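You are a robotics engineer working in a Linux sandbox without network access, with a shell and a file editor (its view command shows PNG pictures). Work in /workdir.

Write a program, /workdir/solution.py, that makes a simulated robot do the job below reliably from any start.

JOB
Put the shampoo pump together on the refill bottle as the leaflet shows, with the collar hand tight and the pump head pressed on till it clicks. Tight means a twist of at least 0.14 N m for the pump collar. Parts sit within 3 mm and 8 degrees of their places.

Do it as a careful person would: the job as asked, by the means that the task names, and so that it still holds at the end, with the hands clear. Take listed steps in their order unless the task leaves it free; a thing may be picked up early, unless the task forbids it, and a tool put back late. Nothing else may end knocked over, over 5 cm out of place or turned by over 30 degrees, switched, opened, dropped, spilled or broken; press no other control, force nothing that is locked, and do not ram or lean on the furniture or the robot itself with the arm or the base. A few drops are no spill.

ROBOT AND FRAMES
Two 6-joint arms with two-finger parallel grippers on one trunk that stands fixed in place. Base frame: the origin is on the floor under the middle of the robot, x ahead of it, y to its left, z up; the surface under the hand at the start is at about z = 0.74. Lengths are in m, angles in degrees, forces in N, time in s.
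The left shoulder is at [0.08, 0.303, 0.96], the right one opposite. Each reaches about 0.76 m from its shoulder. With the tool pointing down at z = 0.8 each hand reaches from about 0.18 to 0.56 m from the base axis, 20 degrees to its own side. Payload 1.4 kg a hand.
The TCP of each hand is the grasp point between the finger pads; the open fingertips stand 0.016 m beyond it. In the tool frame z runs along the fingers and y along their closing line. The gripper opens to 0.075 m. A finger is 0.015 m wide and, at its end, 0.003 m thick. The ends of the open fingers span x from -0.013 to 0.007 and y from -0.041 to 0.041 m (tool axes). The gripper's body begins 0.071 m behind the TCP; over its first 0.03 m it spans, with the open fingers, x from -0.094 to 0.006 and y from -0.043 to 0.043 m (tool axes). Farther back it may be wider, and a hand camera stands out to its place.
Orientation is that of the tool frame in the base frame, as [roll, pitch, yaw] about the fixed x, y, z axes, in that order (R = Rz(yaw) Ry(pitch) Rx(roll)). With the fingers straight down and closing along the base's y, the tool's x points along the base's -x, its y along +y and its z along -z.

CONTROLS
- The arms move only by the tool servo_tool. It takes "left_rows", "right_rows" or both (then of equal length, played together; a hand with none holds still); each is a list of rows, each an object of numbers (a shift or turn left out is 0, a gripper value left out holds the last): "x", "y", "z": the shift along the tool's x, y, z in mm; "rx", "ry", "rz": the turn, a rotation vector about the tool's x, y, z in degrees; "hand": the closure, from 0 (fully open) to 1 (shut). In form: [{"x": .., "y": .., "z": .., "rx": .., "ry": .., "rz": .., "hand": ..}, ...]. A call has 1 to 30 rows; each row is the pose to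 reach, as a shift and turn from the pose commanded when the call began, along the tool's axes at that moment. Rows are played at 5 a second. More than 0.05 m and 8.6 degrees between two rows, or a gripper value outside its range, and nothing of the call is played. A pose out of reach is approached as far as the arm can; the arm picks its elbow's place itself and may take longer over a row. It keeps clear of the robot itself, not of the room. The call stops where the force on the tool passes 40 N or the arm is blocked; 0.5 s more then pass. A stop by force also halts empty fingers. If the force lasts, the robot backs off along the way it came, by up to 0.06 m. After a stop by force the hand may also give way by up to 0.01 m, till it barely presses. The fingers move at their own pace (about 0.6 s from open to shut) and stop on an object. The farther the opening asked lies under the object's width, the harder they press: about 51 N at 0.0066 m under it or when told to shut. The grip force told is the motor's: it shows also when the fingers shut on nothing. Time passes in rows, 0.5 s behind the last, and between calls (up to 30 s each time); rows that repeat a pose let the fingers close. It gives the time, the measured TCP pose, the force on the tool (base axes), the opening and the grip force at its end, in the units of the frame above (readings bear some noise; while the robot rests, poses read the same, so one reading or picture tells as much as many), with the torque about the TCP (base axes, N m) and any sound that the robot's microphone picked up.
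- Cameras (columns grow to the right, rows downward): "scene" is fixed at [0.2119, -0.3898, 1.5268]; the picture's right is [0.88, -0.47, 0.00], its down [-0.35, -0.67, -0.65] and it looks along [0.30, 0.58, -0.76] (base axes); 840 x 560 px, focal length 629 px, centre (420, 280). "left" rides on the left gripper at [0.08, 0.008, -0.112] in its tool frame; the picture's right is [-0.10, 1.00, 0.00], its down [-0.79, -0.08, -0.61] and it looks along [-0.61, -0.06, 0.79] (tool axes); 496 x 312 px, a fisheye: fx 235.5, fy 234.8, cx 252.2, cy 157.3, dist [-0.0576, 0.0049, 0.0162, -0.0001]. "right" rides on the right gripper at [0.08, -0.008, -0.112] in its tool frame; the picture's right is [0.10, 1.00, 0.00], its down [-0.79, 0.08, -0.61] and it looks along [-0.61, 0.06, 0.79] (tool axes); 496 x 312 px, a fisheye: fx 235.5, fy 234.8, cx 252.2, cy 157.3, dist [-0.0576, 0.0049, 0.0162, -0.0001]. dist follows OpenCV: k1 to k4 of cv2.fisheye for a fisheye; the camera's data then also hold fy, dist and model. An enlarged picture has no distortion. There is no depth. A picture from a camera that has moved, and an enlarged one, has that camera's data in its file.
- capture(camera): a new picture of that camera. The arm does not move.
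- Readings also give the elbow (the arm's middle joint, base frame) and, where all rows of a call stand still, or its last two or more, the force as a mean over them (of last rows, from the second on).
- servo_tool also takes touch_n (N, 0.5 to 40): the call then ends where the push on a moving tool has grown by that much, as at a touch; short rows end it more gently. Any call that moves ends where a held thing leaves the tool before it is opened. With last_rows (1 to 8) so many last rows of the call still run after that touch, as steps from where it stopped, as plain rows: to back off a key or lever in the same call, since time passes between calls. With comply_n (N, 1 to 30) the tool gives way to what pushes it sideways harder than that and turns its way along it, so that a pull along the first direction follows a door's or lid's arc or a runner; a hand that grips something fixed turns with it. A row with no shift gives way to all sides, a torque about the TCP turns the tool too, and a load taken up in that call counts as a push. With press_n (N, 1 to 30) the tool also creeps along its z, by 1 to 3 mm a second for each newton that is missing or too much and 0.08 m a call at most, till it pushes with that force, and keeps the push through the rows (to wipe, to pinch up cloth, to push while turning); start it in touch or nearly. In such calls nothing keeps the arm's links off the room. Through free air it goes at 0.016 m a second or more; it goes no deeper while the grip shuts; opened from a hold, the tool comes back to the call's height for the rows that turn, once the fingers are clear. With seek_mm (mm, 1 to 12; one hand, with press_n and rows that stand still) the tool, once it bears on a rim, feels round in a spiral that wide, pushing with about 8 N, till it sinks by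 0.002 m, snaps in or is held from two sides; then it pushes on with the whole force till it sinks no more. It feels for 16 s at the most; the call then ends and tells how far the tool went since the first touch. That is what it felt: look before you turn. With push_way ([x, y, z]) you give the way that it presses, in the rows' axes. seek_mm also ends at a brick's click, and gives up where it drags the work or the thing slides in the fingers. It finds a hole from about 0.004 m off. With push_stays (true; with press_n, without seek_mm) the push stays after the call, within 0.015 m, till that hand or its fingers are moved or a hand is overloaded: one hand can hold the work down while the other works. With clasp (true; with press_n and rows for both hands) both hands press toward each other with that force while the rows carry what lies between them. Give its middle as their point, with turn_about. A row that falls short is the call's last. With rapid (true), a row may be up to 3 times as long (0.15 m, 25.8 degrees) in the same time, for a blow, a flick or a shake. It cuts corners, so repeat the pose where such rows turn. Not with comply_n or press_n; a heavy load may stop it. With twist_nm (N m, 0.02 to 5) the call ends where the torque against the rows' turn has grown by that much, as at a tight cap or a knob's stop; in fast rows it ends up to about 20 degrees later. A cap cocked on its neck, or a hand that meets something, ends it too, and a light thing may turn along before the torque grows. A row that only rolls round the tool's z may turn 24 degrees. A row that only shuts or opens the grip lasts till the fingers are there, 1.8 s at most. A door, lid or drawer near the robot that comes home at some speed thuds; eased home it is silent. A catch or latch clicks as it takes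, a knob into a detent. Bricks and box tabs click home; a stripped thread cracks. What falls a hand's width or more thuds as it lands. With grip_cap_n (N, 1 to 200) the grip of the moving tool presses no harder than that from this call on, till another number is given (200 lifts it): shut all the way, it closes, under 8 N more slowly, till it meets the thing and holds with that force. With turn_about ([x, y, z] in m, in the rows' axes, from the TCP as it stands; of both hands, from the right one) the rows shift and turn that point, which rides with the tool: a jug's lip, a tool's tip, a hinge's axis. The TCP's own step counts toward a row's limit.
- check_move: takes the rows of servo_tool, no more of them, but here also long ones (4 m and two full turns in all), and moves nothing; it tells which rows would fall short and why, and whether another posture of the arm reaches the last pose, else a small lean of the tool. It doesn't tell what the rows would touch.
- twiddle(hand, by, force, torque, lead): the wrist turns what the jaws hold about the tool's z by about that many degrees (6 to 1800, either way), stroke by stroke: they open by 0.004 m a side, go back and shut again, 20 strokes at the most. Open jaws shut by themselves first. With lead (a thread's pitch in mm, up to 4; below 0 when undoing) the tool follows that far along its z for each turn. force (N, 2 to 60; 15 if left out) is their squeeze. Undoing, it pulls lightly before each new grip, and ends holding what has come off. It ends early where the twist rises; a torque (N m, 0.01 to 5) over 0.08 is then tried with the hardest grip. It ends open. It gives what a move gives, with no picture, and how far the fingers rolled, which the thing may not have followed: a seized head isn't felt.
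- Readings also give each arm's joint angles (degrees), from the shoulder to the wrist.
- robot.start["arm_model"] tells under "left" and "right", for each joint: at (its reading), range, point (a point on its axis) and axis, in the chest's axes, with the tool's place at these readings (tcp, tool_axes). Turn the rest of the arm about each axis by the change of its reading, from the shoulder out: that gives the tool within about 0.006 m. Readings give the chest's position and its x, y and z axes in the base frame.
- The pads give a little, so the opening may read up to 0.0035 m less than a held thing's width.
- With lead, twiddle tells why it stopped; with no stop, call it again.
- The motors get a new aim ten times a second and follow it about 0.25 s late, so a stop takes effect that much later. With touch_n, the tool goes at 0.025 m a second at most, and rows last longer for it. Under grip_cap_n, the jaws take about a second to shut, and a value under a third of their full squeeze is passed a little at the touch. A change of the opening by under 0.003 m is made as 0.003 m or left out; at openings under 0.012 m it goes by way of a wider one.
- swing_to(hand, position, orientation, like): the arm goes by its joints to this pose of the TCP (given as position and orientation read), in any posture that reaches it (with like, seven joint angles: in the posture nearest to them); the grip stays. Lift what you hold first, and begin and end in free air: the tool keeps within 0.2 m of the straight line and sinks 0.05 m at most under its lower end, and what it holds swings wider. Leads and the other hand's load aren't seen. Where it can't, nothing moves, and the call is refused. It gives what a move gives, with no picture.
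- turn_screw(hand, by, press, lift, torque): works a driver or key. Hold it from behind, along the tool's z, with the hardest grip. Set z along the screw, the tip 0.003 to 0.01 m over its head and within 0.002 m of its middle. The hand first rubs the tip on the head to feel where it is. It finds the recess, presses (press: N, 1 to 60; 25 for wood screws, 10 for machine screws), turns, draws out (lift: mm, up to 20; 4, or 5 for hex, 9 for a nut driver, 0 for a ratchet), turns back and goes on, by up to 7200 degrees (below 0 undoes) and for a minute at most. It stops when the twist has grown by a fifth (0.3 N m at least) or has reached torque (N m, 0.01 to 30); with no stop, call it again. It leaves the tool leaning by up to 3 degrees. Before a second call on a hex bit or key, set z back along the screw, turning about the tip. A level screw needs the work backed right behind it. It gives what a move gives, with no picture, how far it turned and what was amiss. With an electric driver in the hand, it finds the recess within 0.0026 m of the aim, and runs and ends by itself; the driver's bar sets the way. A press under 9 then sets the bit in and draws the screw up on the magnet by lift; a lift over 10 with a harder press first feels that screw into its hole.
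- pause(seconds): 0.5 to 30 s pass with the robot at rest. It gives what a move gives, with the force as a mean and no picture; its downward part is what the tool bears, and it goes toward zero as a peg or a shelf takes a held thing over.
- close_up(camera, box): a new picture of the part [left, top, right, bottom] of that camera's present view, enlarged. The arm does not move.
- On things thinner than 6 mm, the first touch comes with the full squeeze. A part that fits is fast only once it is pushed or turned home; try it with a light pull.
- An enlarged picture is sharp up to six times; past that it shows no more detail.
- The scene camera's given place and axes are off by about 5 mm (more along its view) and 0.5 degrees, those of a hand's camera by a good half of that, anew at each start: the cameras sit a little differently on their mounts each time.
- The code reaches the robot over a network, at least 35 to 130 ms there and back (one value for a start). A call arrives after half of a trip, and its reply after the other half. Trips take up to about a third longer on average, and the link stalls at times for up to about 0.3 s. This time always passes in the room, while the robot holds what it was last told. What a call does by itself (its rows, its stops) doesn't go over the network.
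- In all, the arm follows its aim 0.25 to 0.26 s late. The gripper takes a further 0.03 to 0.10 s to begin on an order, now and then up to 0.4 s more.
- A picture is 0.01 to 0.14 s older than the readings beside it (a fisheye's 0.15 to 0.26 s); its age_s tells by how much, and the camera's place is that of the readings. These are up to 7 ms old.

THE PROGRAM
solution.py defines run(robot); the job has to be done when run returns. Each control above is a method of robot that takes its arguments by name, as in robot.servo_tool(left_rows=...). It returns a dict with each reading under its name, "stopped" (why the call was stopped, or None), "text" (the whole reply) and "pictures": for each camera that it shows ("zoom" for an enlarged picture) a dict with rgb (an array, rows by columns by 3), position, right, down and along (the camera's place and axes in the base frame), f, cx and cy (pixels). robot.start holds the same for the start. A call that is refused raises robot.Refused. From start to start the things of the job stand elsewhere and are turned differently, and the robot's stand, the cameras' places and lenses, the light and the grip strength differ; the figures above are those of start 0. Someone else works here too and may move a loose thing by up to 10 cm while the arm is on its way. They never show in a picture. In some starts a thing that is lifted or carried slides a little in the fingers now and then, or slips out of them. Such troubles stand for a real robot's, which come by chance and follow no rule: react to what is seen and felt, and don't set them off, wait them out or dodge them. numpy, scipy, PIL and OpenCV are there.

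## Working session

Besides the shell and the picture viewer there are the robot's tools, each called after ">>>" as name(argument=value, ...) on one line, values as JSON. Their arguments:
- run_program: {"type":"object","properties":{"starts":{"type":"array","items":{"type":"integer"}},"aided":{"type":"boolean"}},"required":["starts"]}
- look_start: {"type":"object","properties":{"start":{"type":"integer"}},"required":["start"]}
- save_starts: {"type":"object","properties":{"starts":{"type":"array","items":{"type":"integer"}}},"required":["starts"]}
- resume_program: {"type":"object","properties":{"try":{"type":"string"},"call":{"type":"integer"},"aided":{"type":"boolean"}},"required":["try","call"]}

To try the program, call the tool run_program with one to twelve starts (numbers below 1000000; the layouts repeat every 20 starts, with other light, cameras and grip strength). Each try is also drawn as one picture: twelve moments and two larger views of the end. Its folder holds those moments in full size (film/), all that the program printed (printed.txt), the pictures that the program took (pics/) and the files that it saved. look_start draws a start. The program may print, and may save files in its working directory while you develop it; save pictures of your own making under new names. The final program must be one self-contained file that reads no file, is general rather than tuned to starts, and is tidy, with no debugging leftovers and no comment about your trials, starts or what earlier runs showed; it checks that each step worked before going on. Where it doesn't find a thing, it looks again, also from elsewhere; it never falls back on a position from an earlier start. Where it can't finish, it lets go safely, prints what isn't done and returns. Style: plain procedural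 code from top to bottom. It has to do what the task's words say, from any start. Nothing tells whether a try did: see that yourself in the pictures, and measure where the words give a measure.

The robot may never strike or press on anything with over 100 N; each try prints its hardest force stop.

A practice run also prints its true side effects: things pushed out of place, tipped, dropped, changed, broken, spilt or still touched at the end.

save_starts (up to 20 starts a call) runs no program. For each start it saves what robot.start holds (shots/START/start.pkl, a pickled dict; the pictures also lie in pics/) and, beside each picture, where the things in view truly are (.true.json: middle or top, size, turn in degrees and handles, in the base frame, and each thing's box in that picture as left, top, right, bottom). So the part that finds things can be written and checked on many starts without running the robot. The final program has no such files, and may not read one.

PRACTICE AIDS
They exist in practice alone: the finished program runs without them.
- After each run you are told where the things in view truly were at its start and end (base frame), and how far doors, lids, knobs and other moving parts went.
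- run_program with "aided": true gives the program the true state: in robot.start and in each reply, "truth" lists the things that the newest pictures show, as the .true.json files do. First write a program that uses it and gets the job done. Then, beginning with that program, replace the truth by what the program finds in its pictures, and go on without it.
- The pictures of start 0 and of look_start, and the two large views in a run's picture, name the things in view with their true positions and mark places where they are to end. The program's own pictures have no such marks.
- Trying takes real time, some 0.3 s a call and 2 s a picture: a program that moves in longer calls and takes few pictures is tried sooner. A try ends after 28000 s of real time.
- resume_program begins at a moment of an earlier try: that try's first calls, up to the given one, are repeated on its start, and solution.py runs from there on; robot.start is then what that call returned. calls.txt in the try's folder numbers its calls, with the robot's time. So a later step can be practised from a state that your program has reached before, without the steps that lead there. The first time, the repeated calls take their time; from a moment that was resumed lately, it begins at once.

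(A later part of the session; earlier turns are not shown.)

View /workdir/pics/all_020_start108.png

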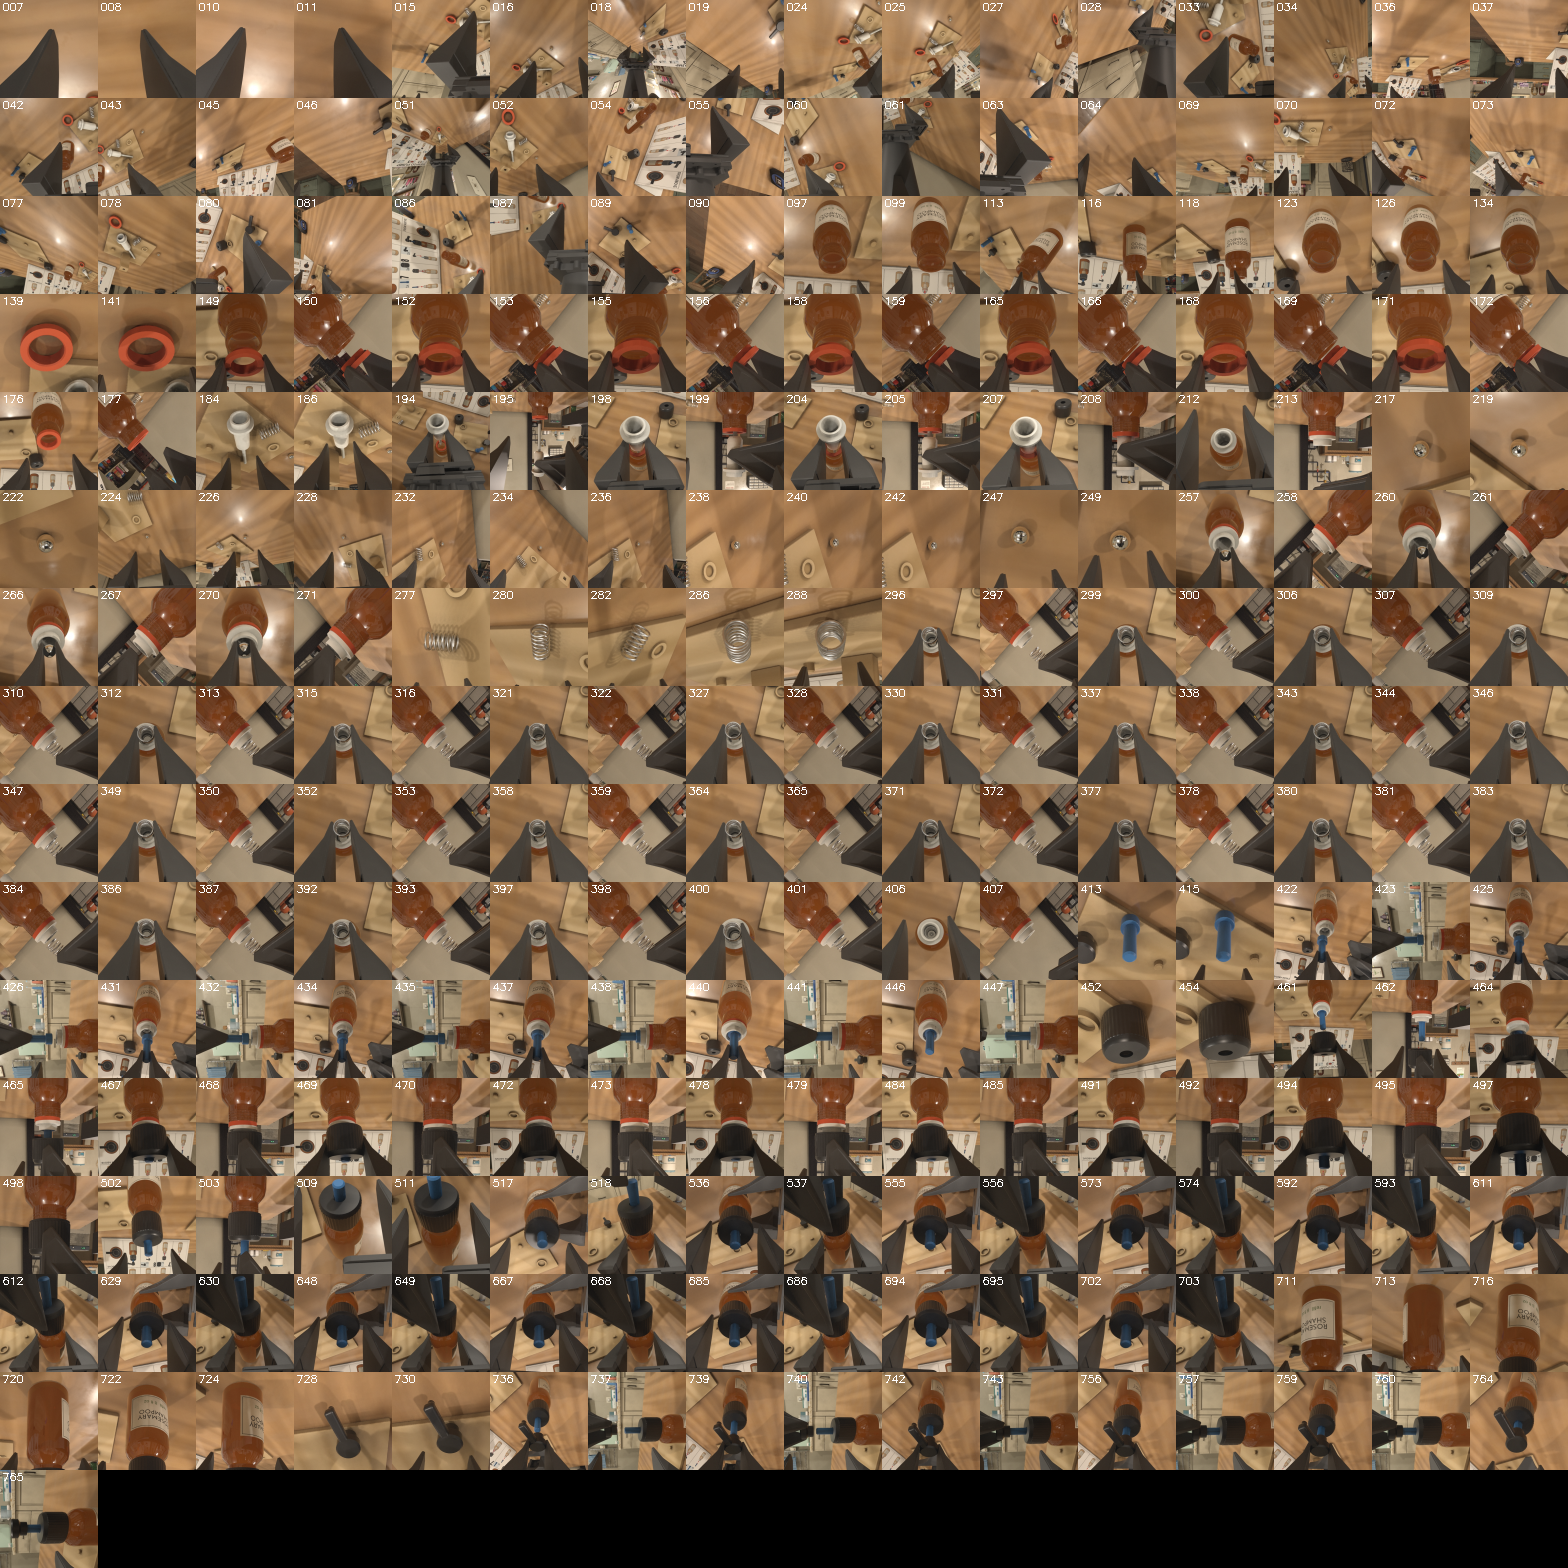

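View /workdir/pics/all_020_start104.png

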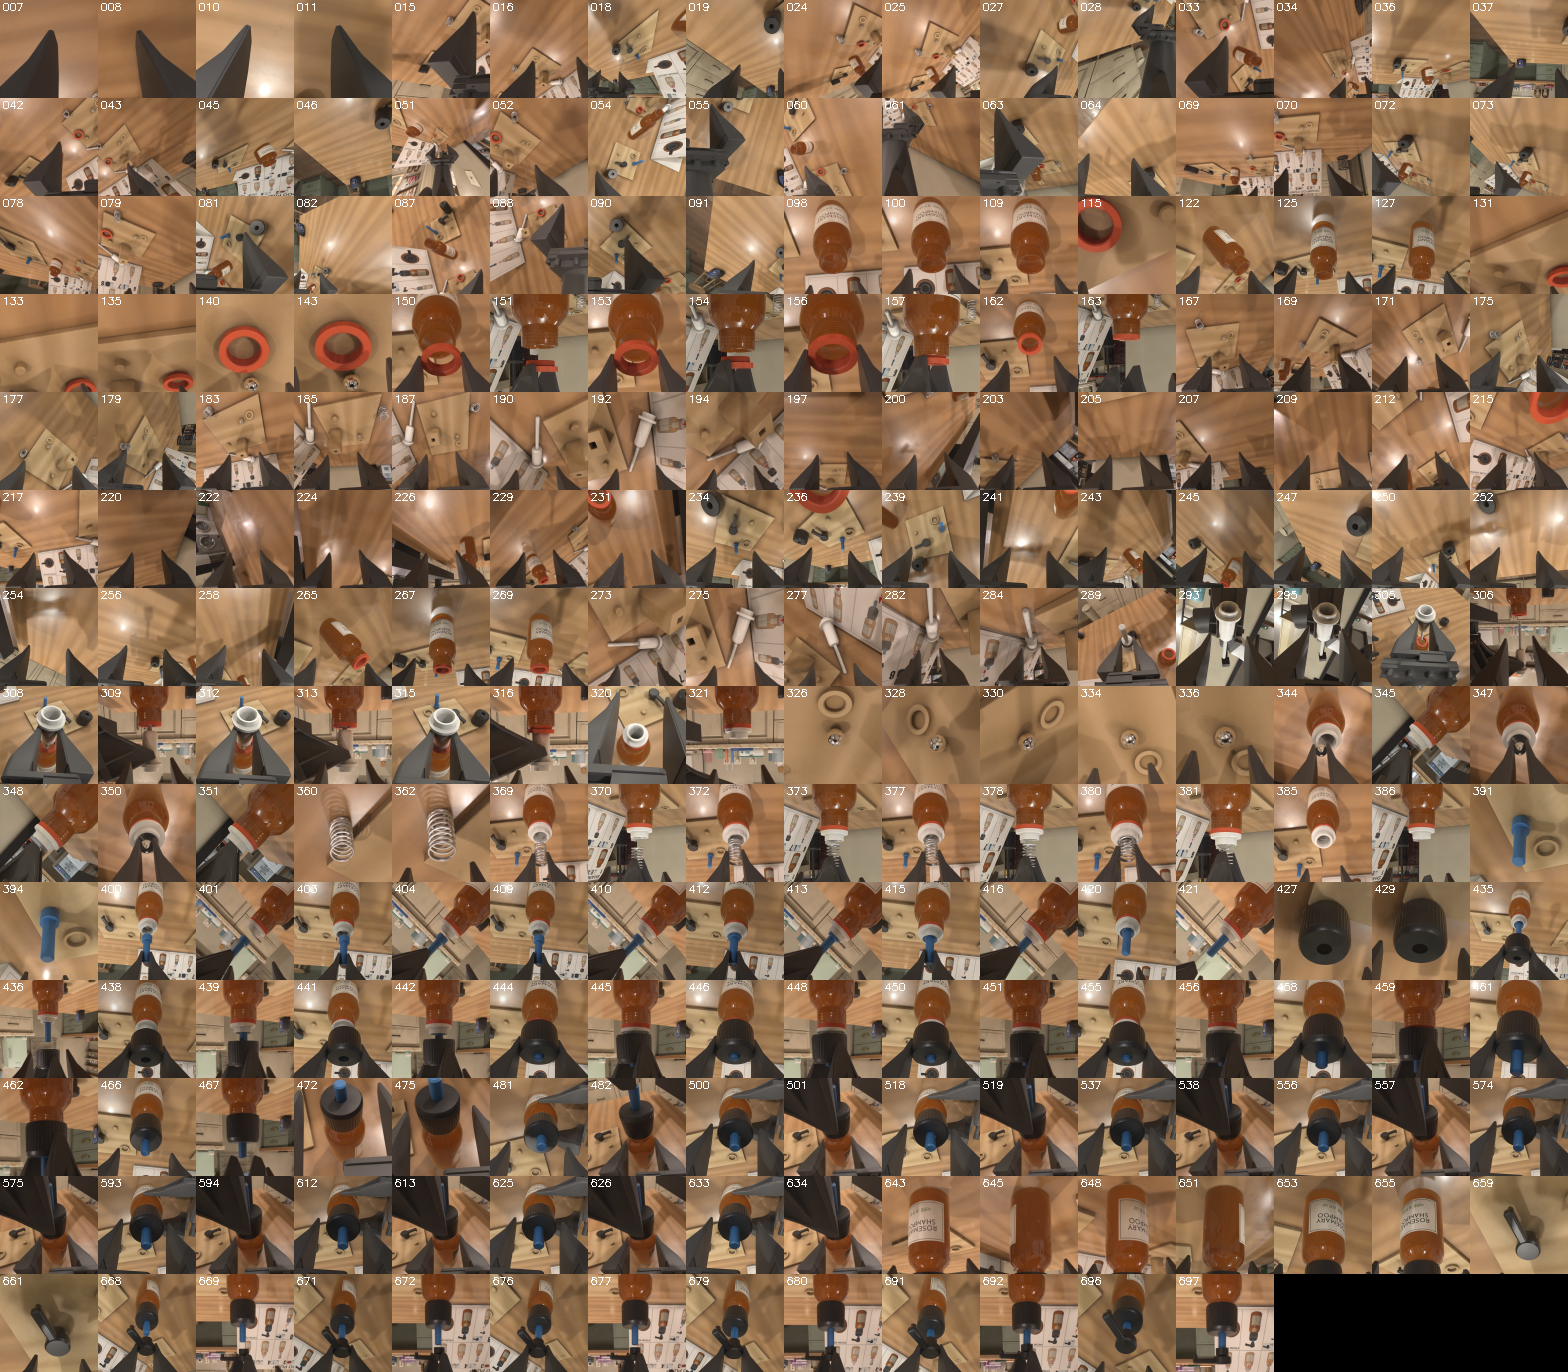

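View /workdir/pics/all_020_start101.png

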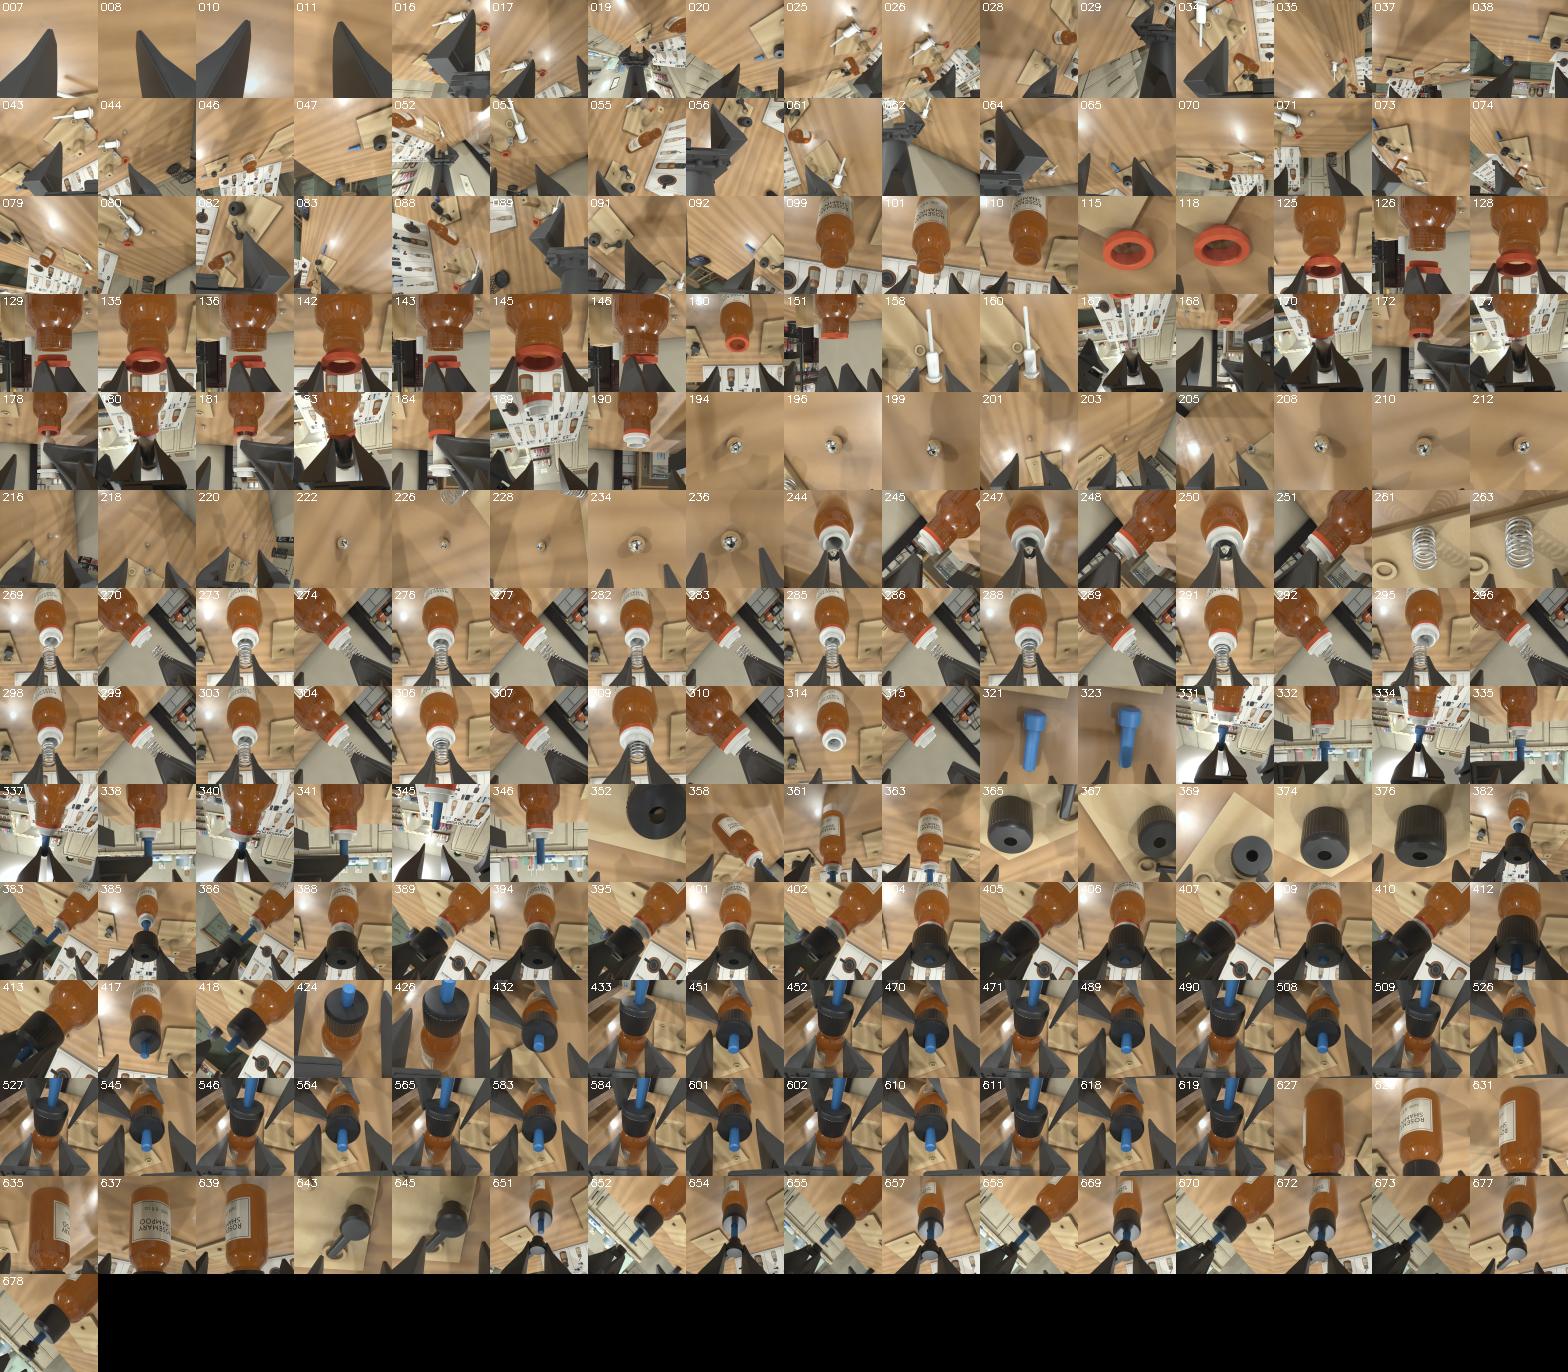

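View /workdir/pics/all_020_start106.png

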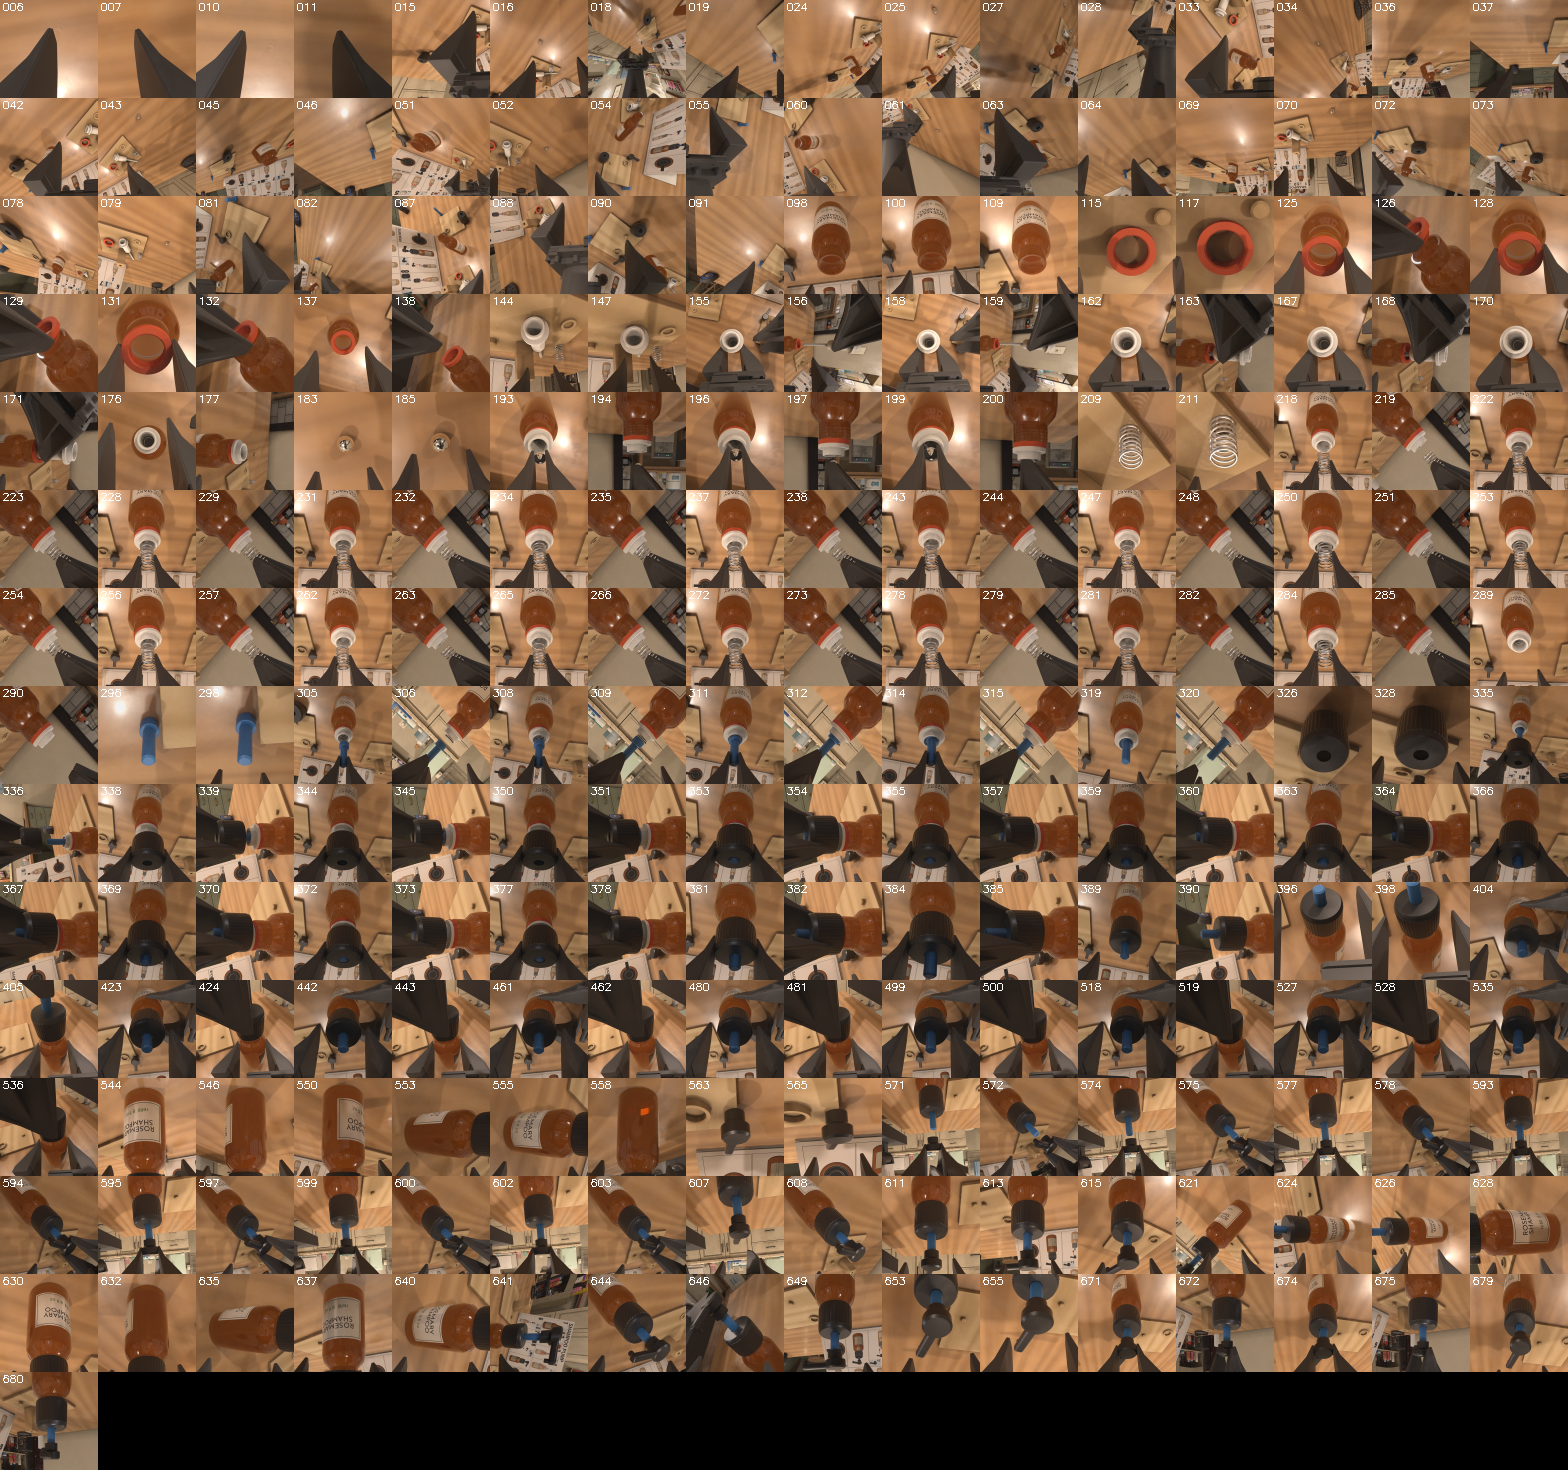

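View /workdir/pics/all_020_start107.png

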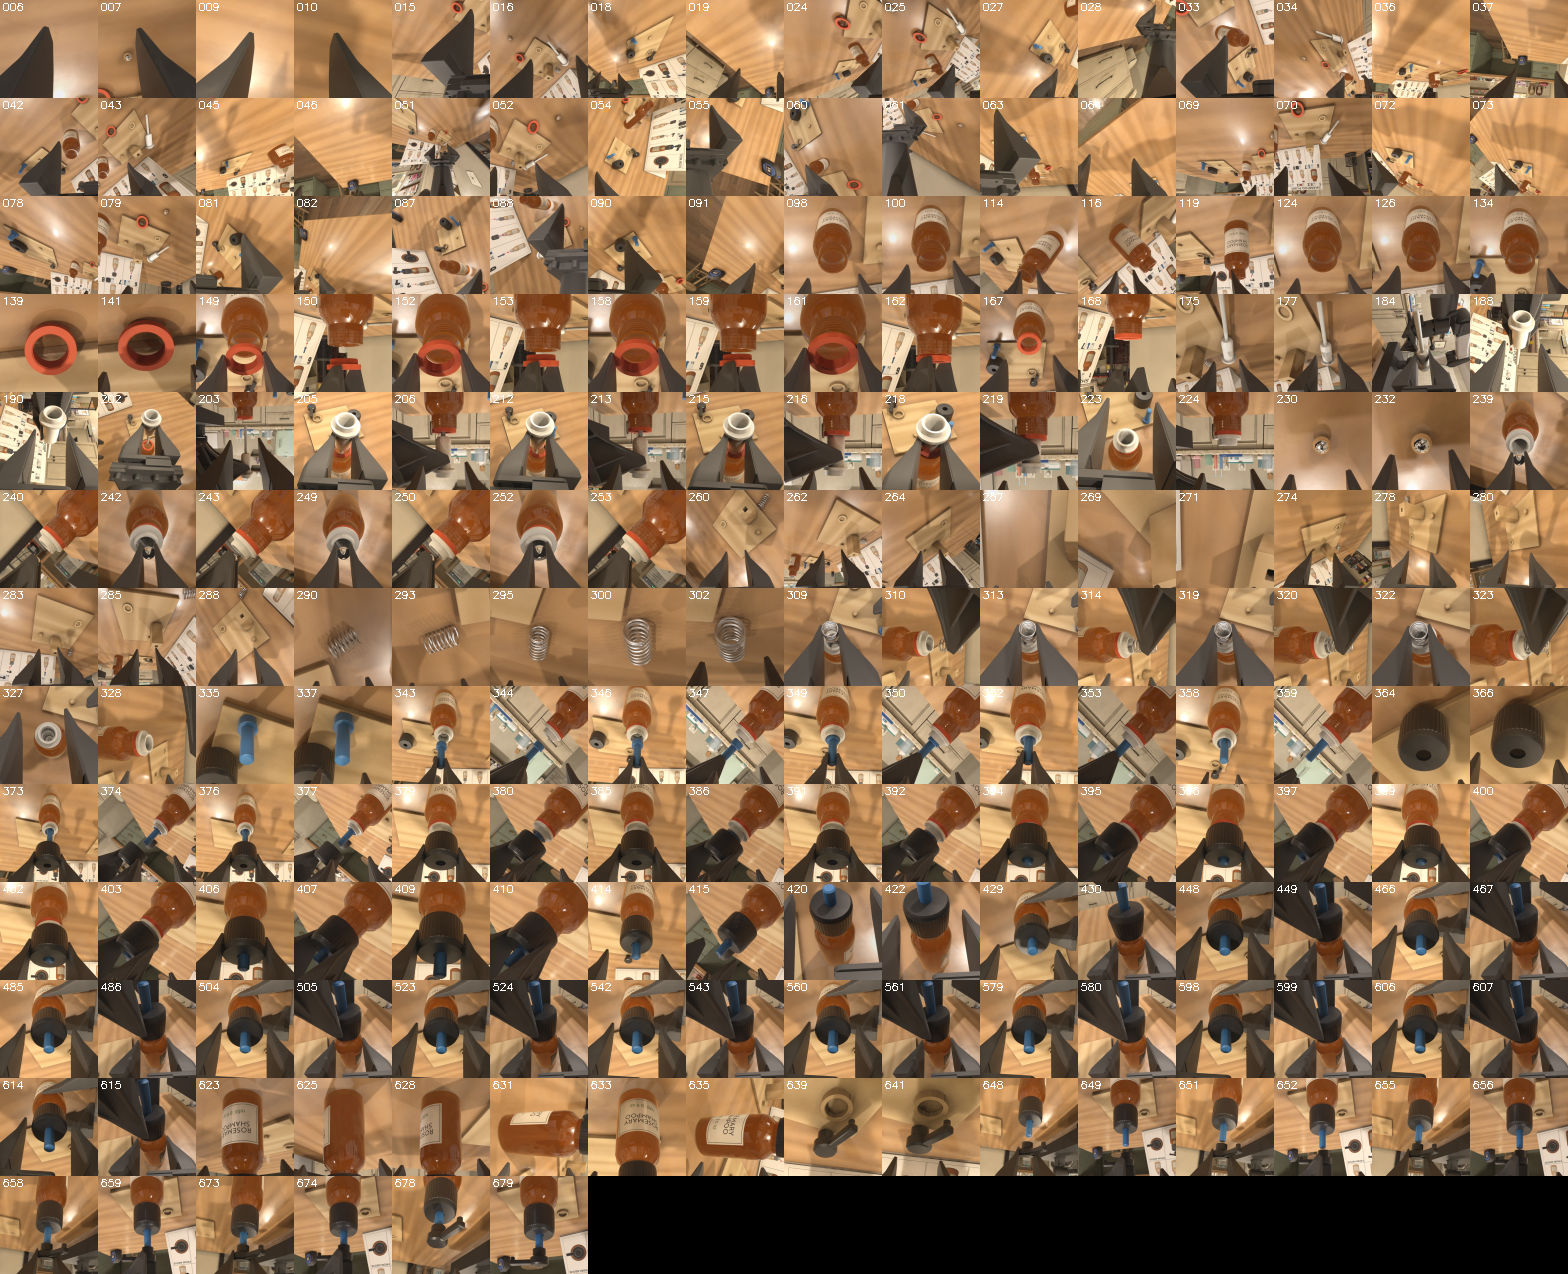

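View /workdir/pics/all_021_start127.png

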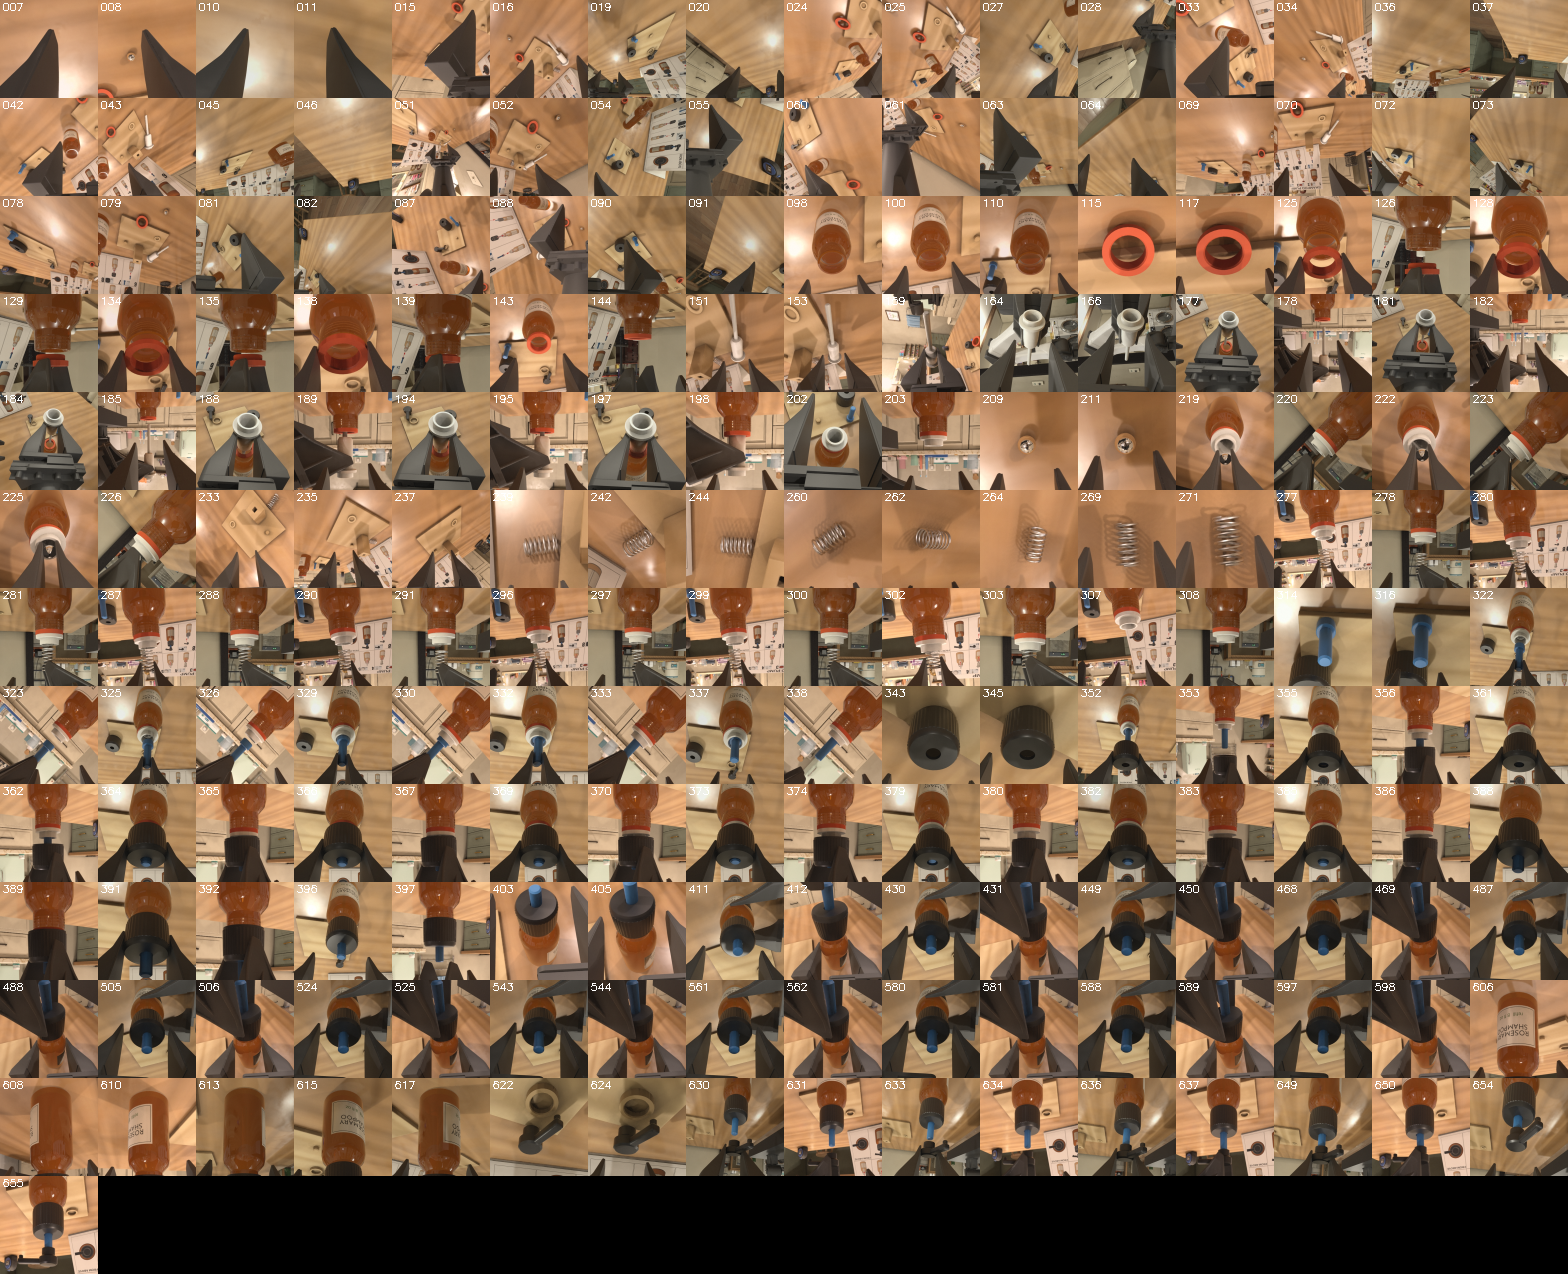

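View /workdir/pics/all_020_start100.png

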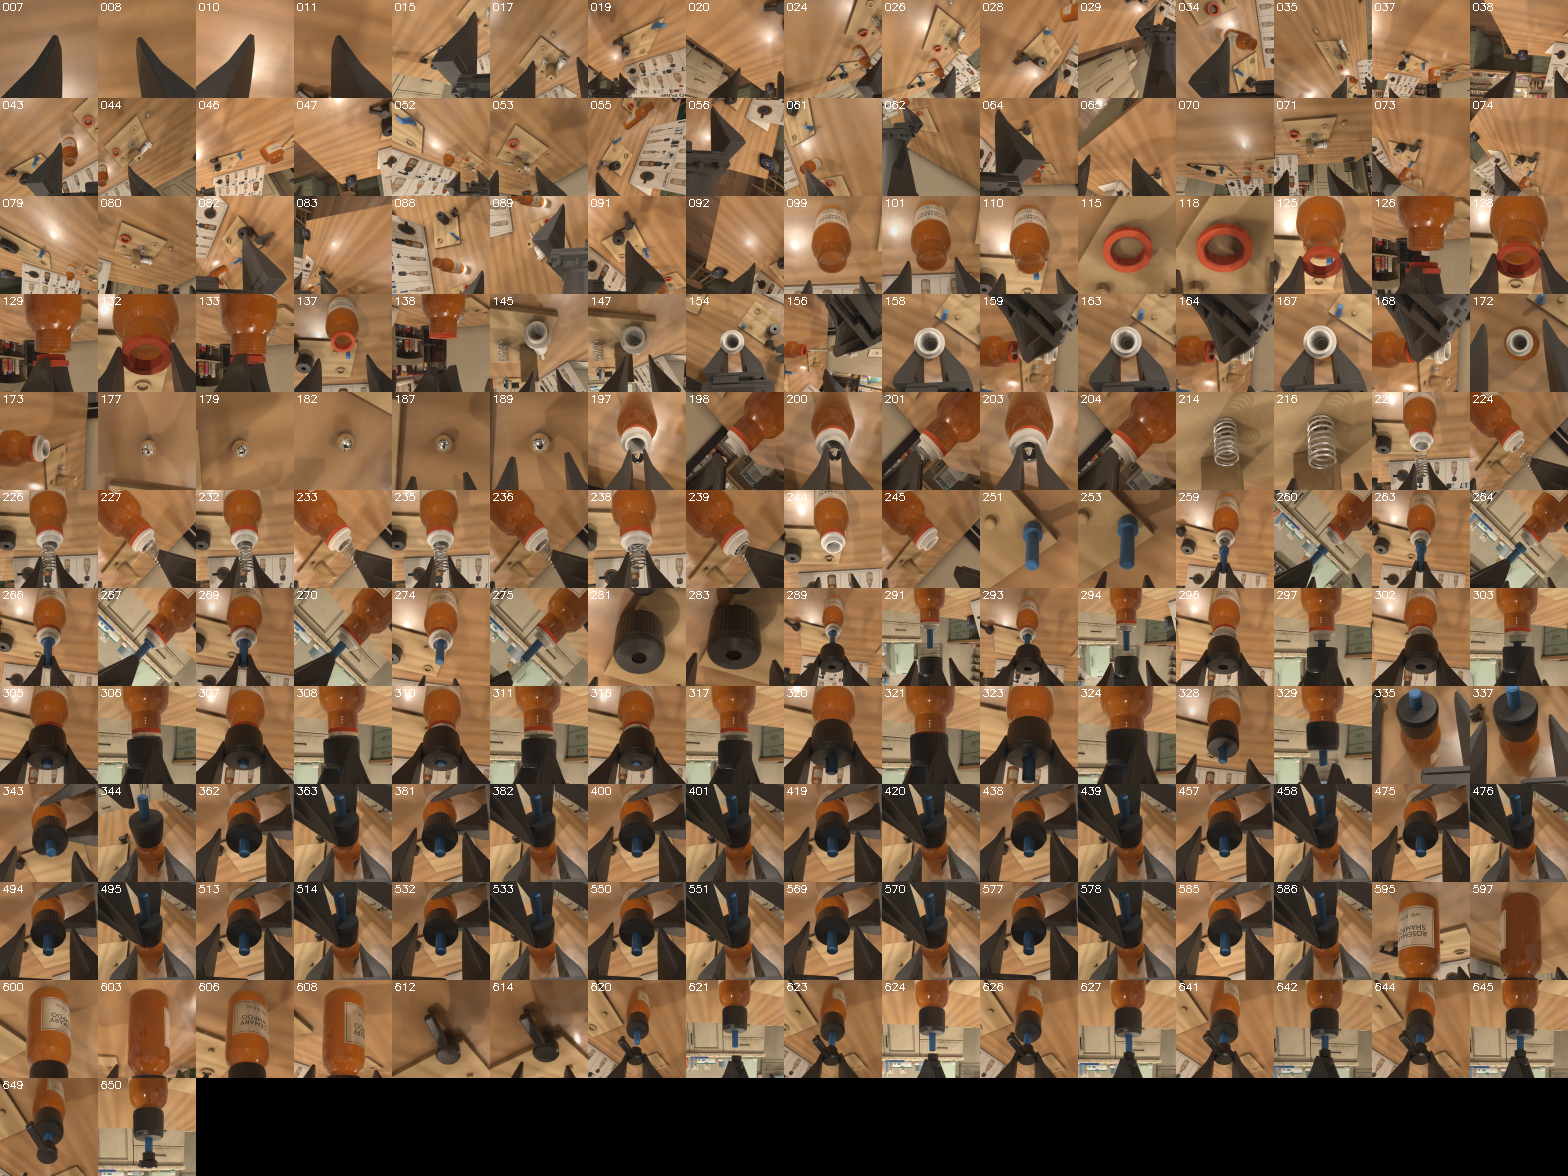

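```bash
cd /workdir; cmp solution.py runs/020_start100/solution.py && cmp solution.py runs/021_start131/solution.py && echo "identical to both batches"; grep -c -i -E "debug|truth|pickle|\bopen\(" solution.py
```

```text
identical to both batches
0
```

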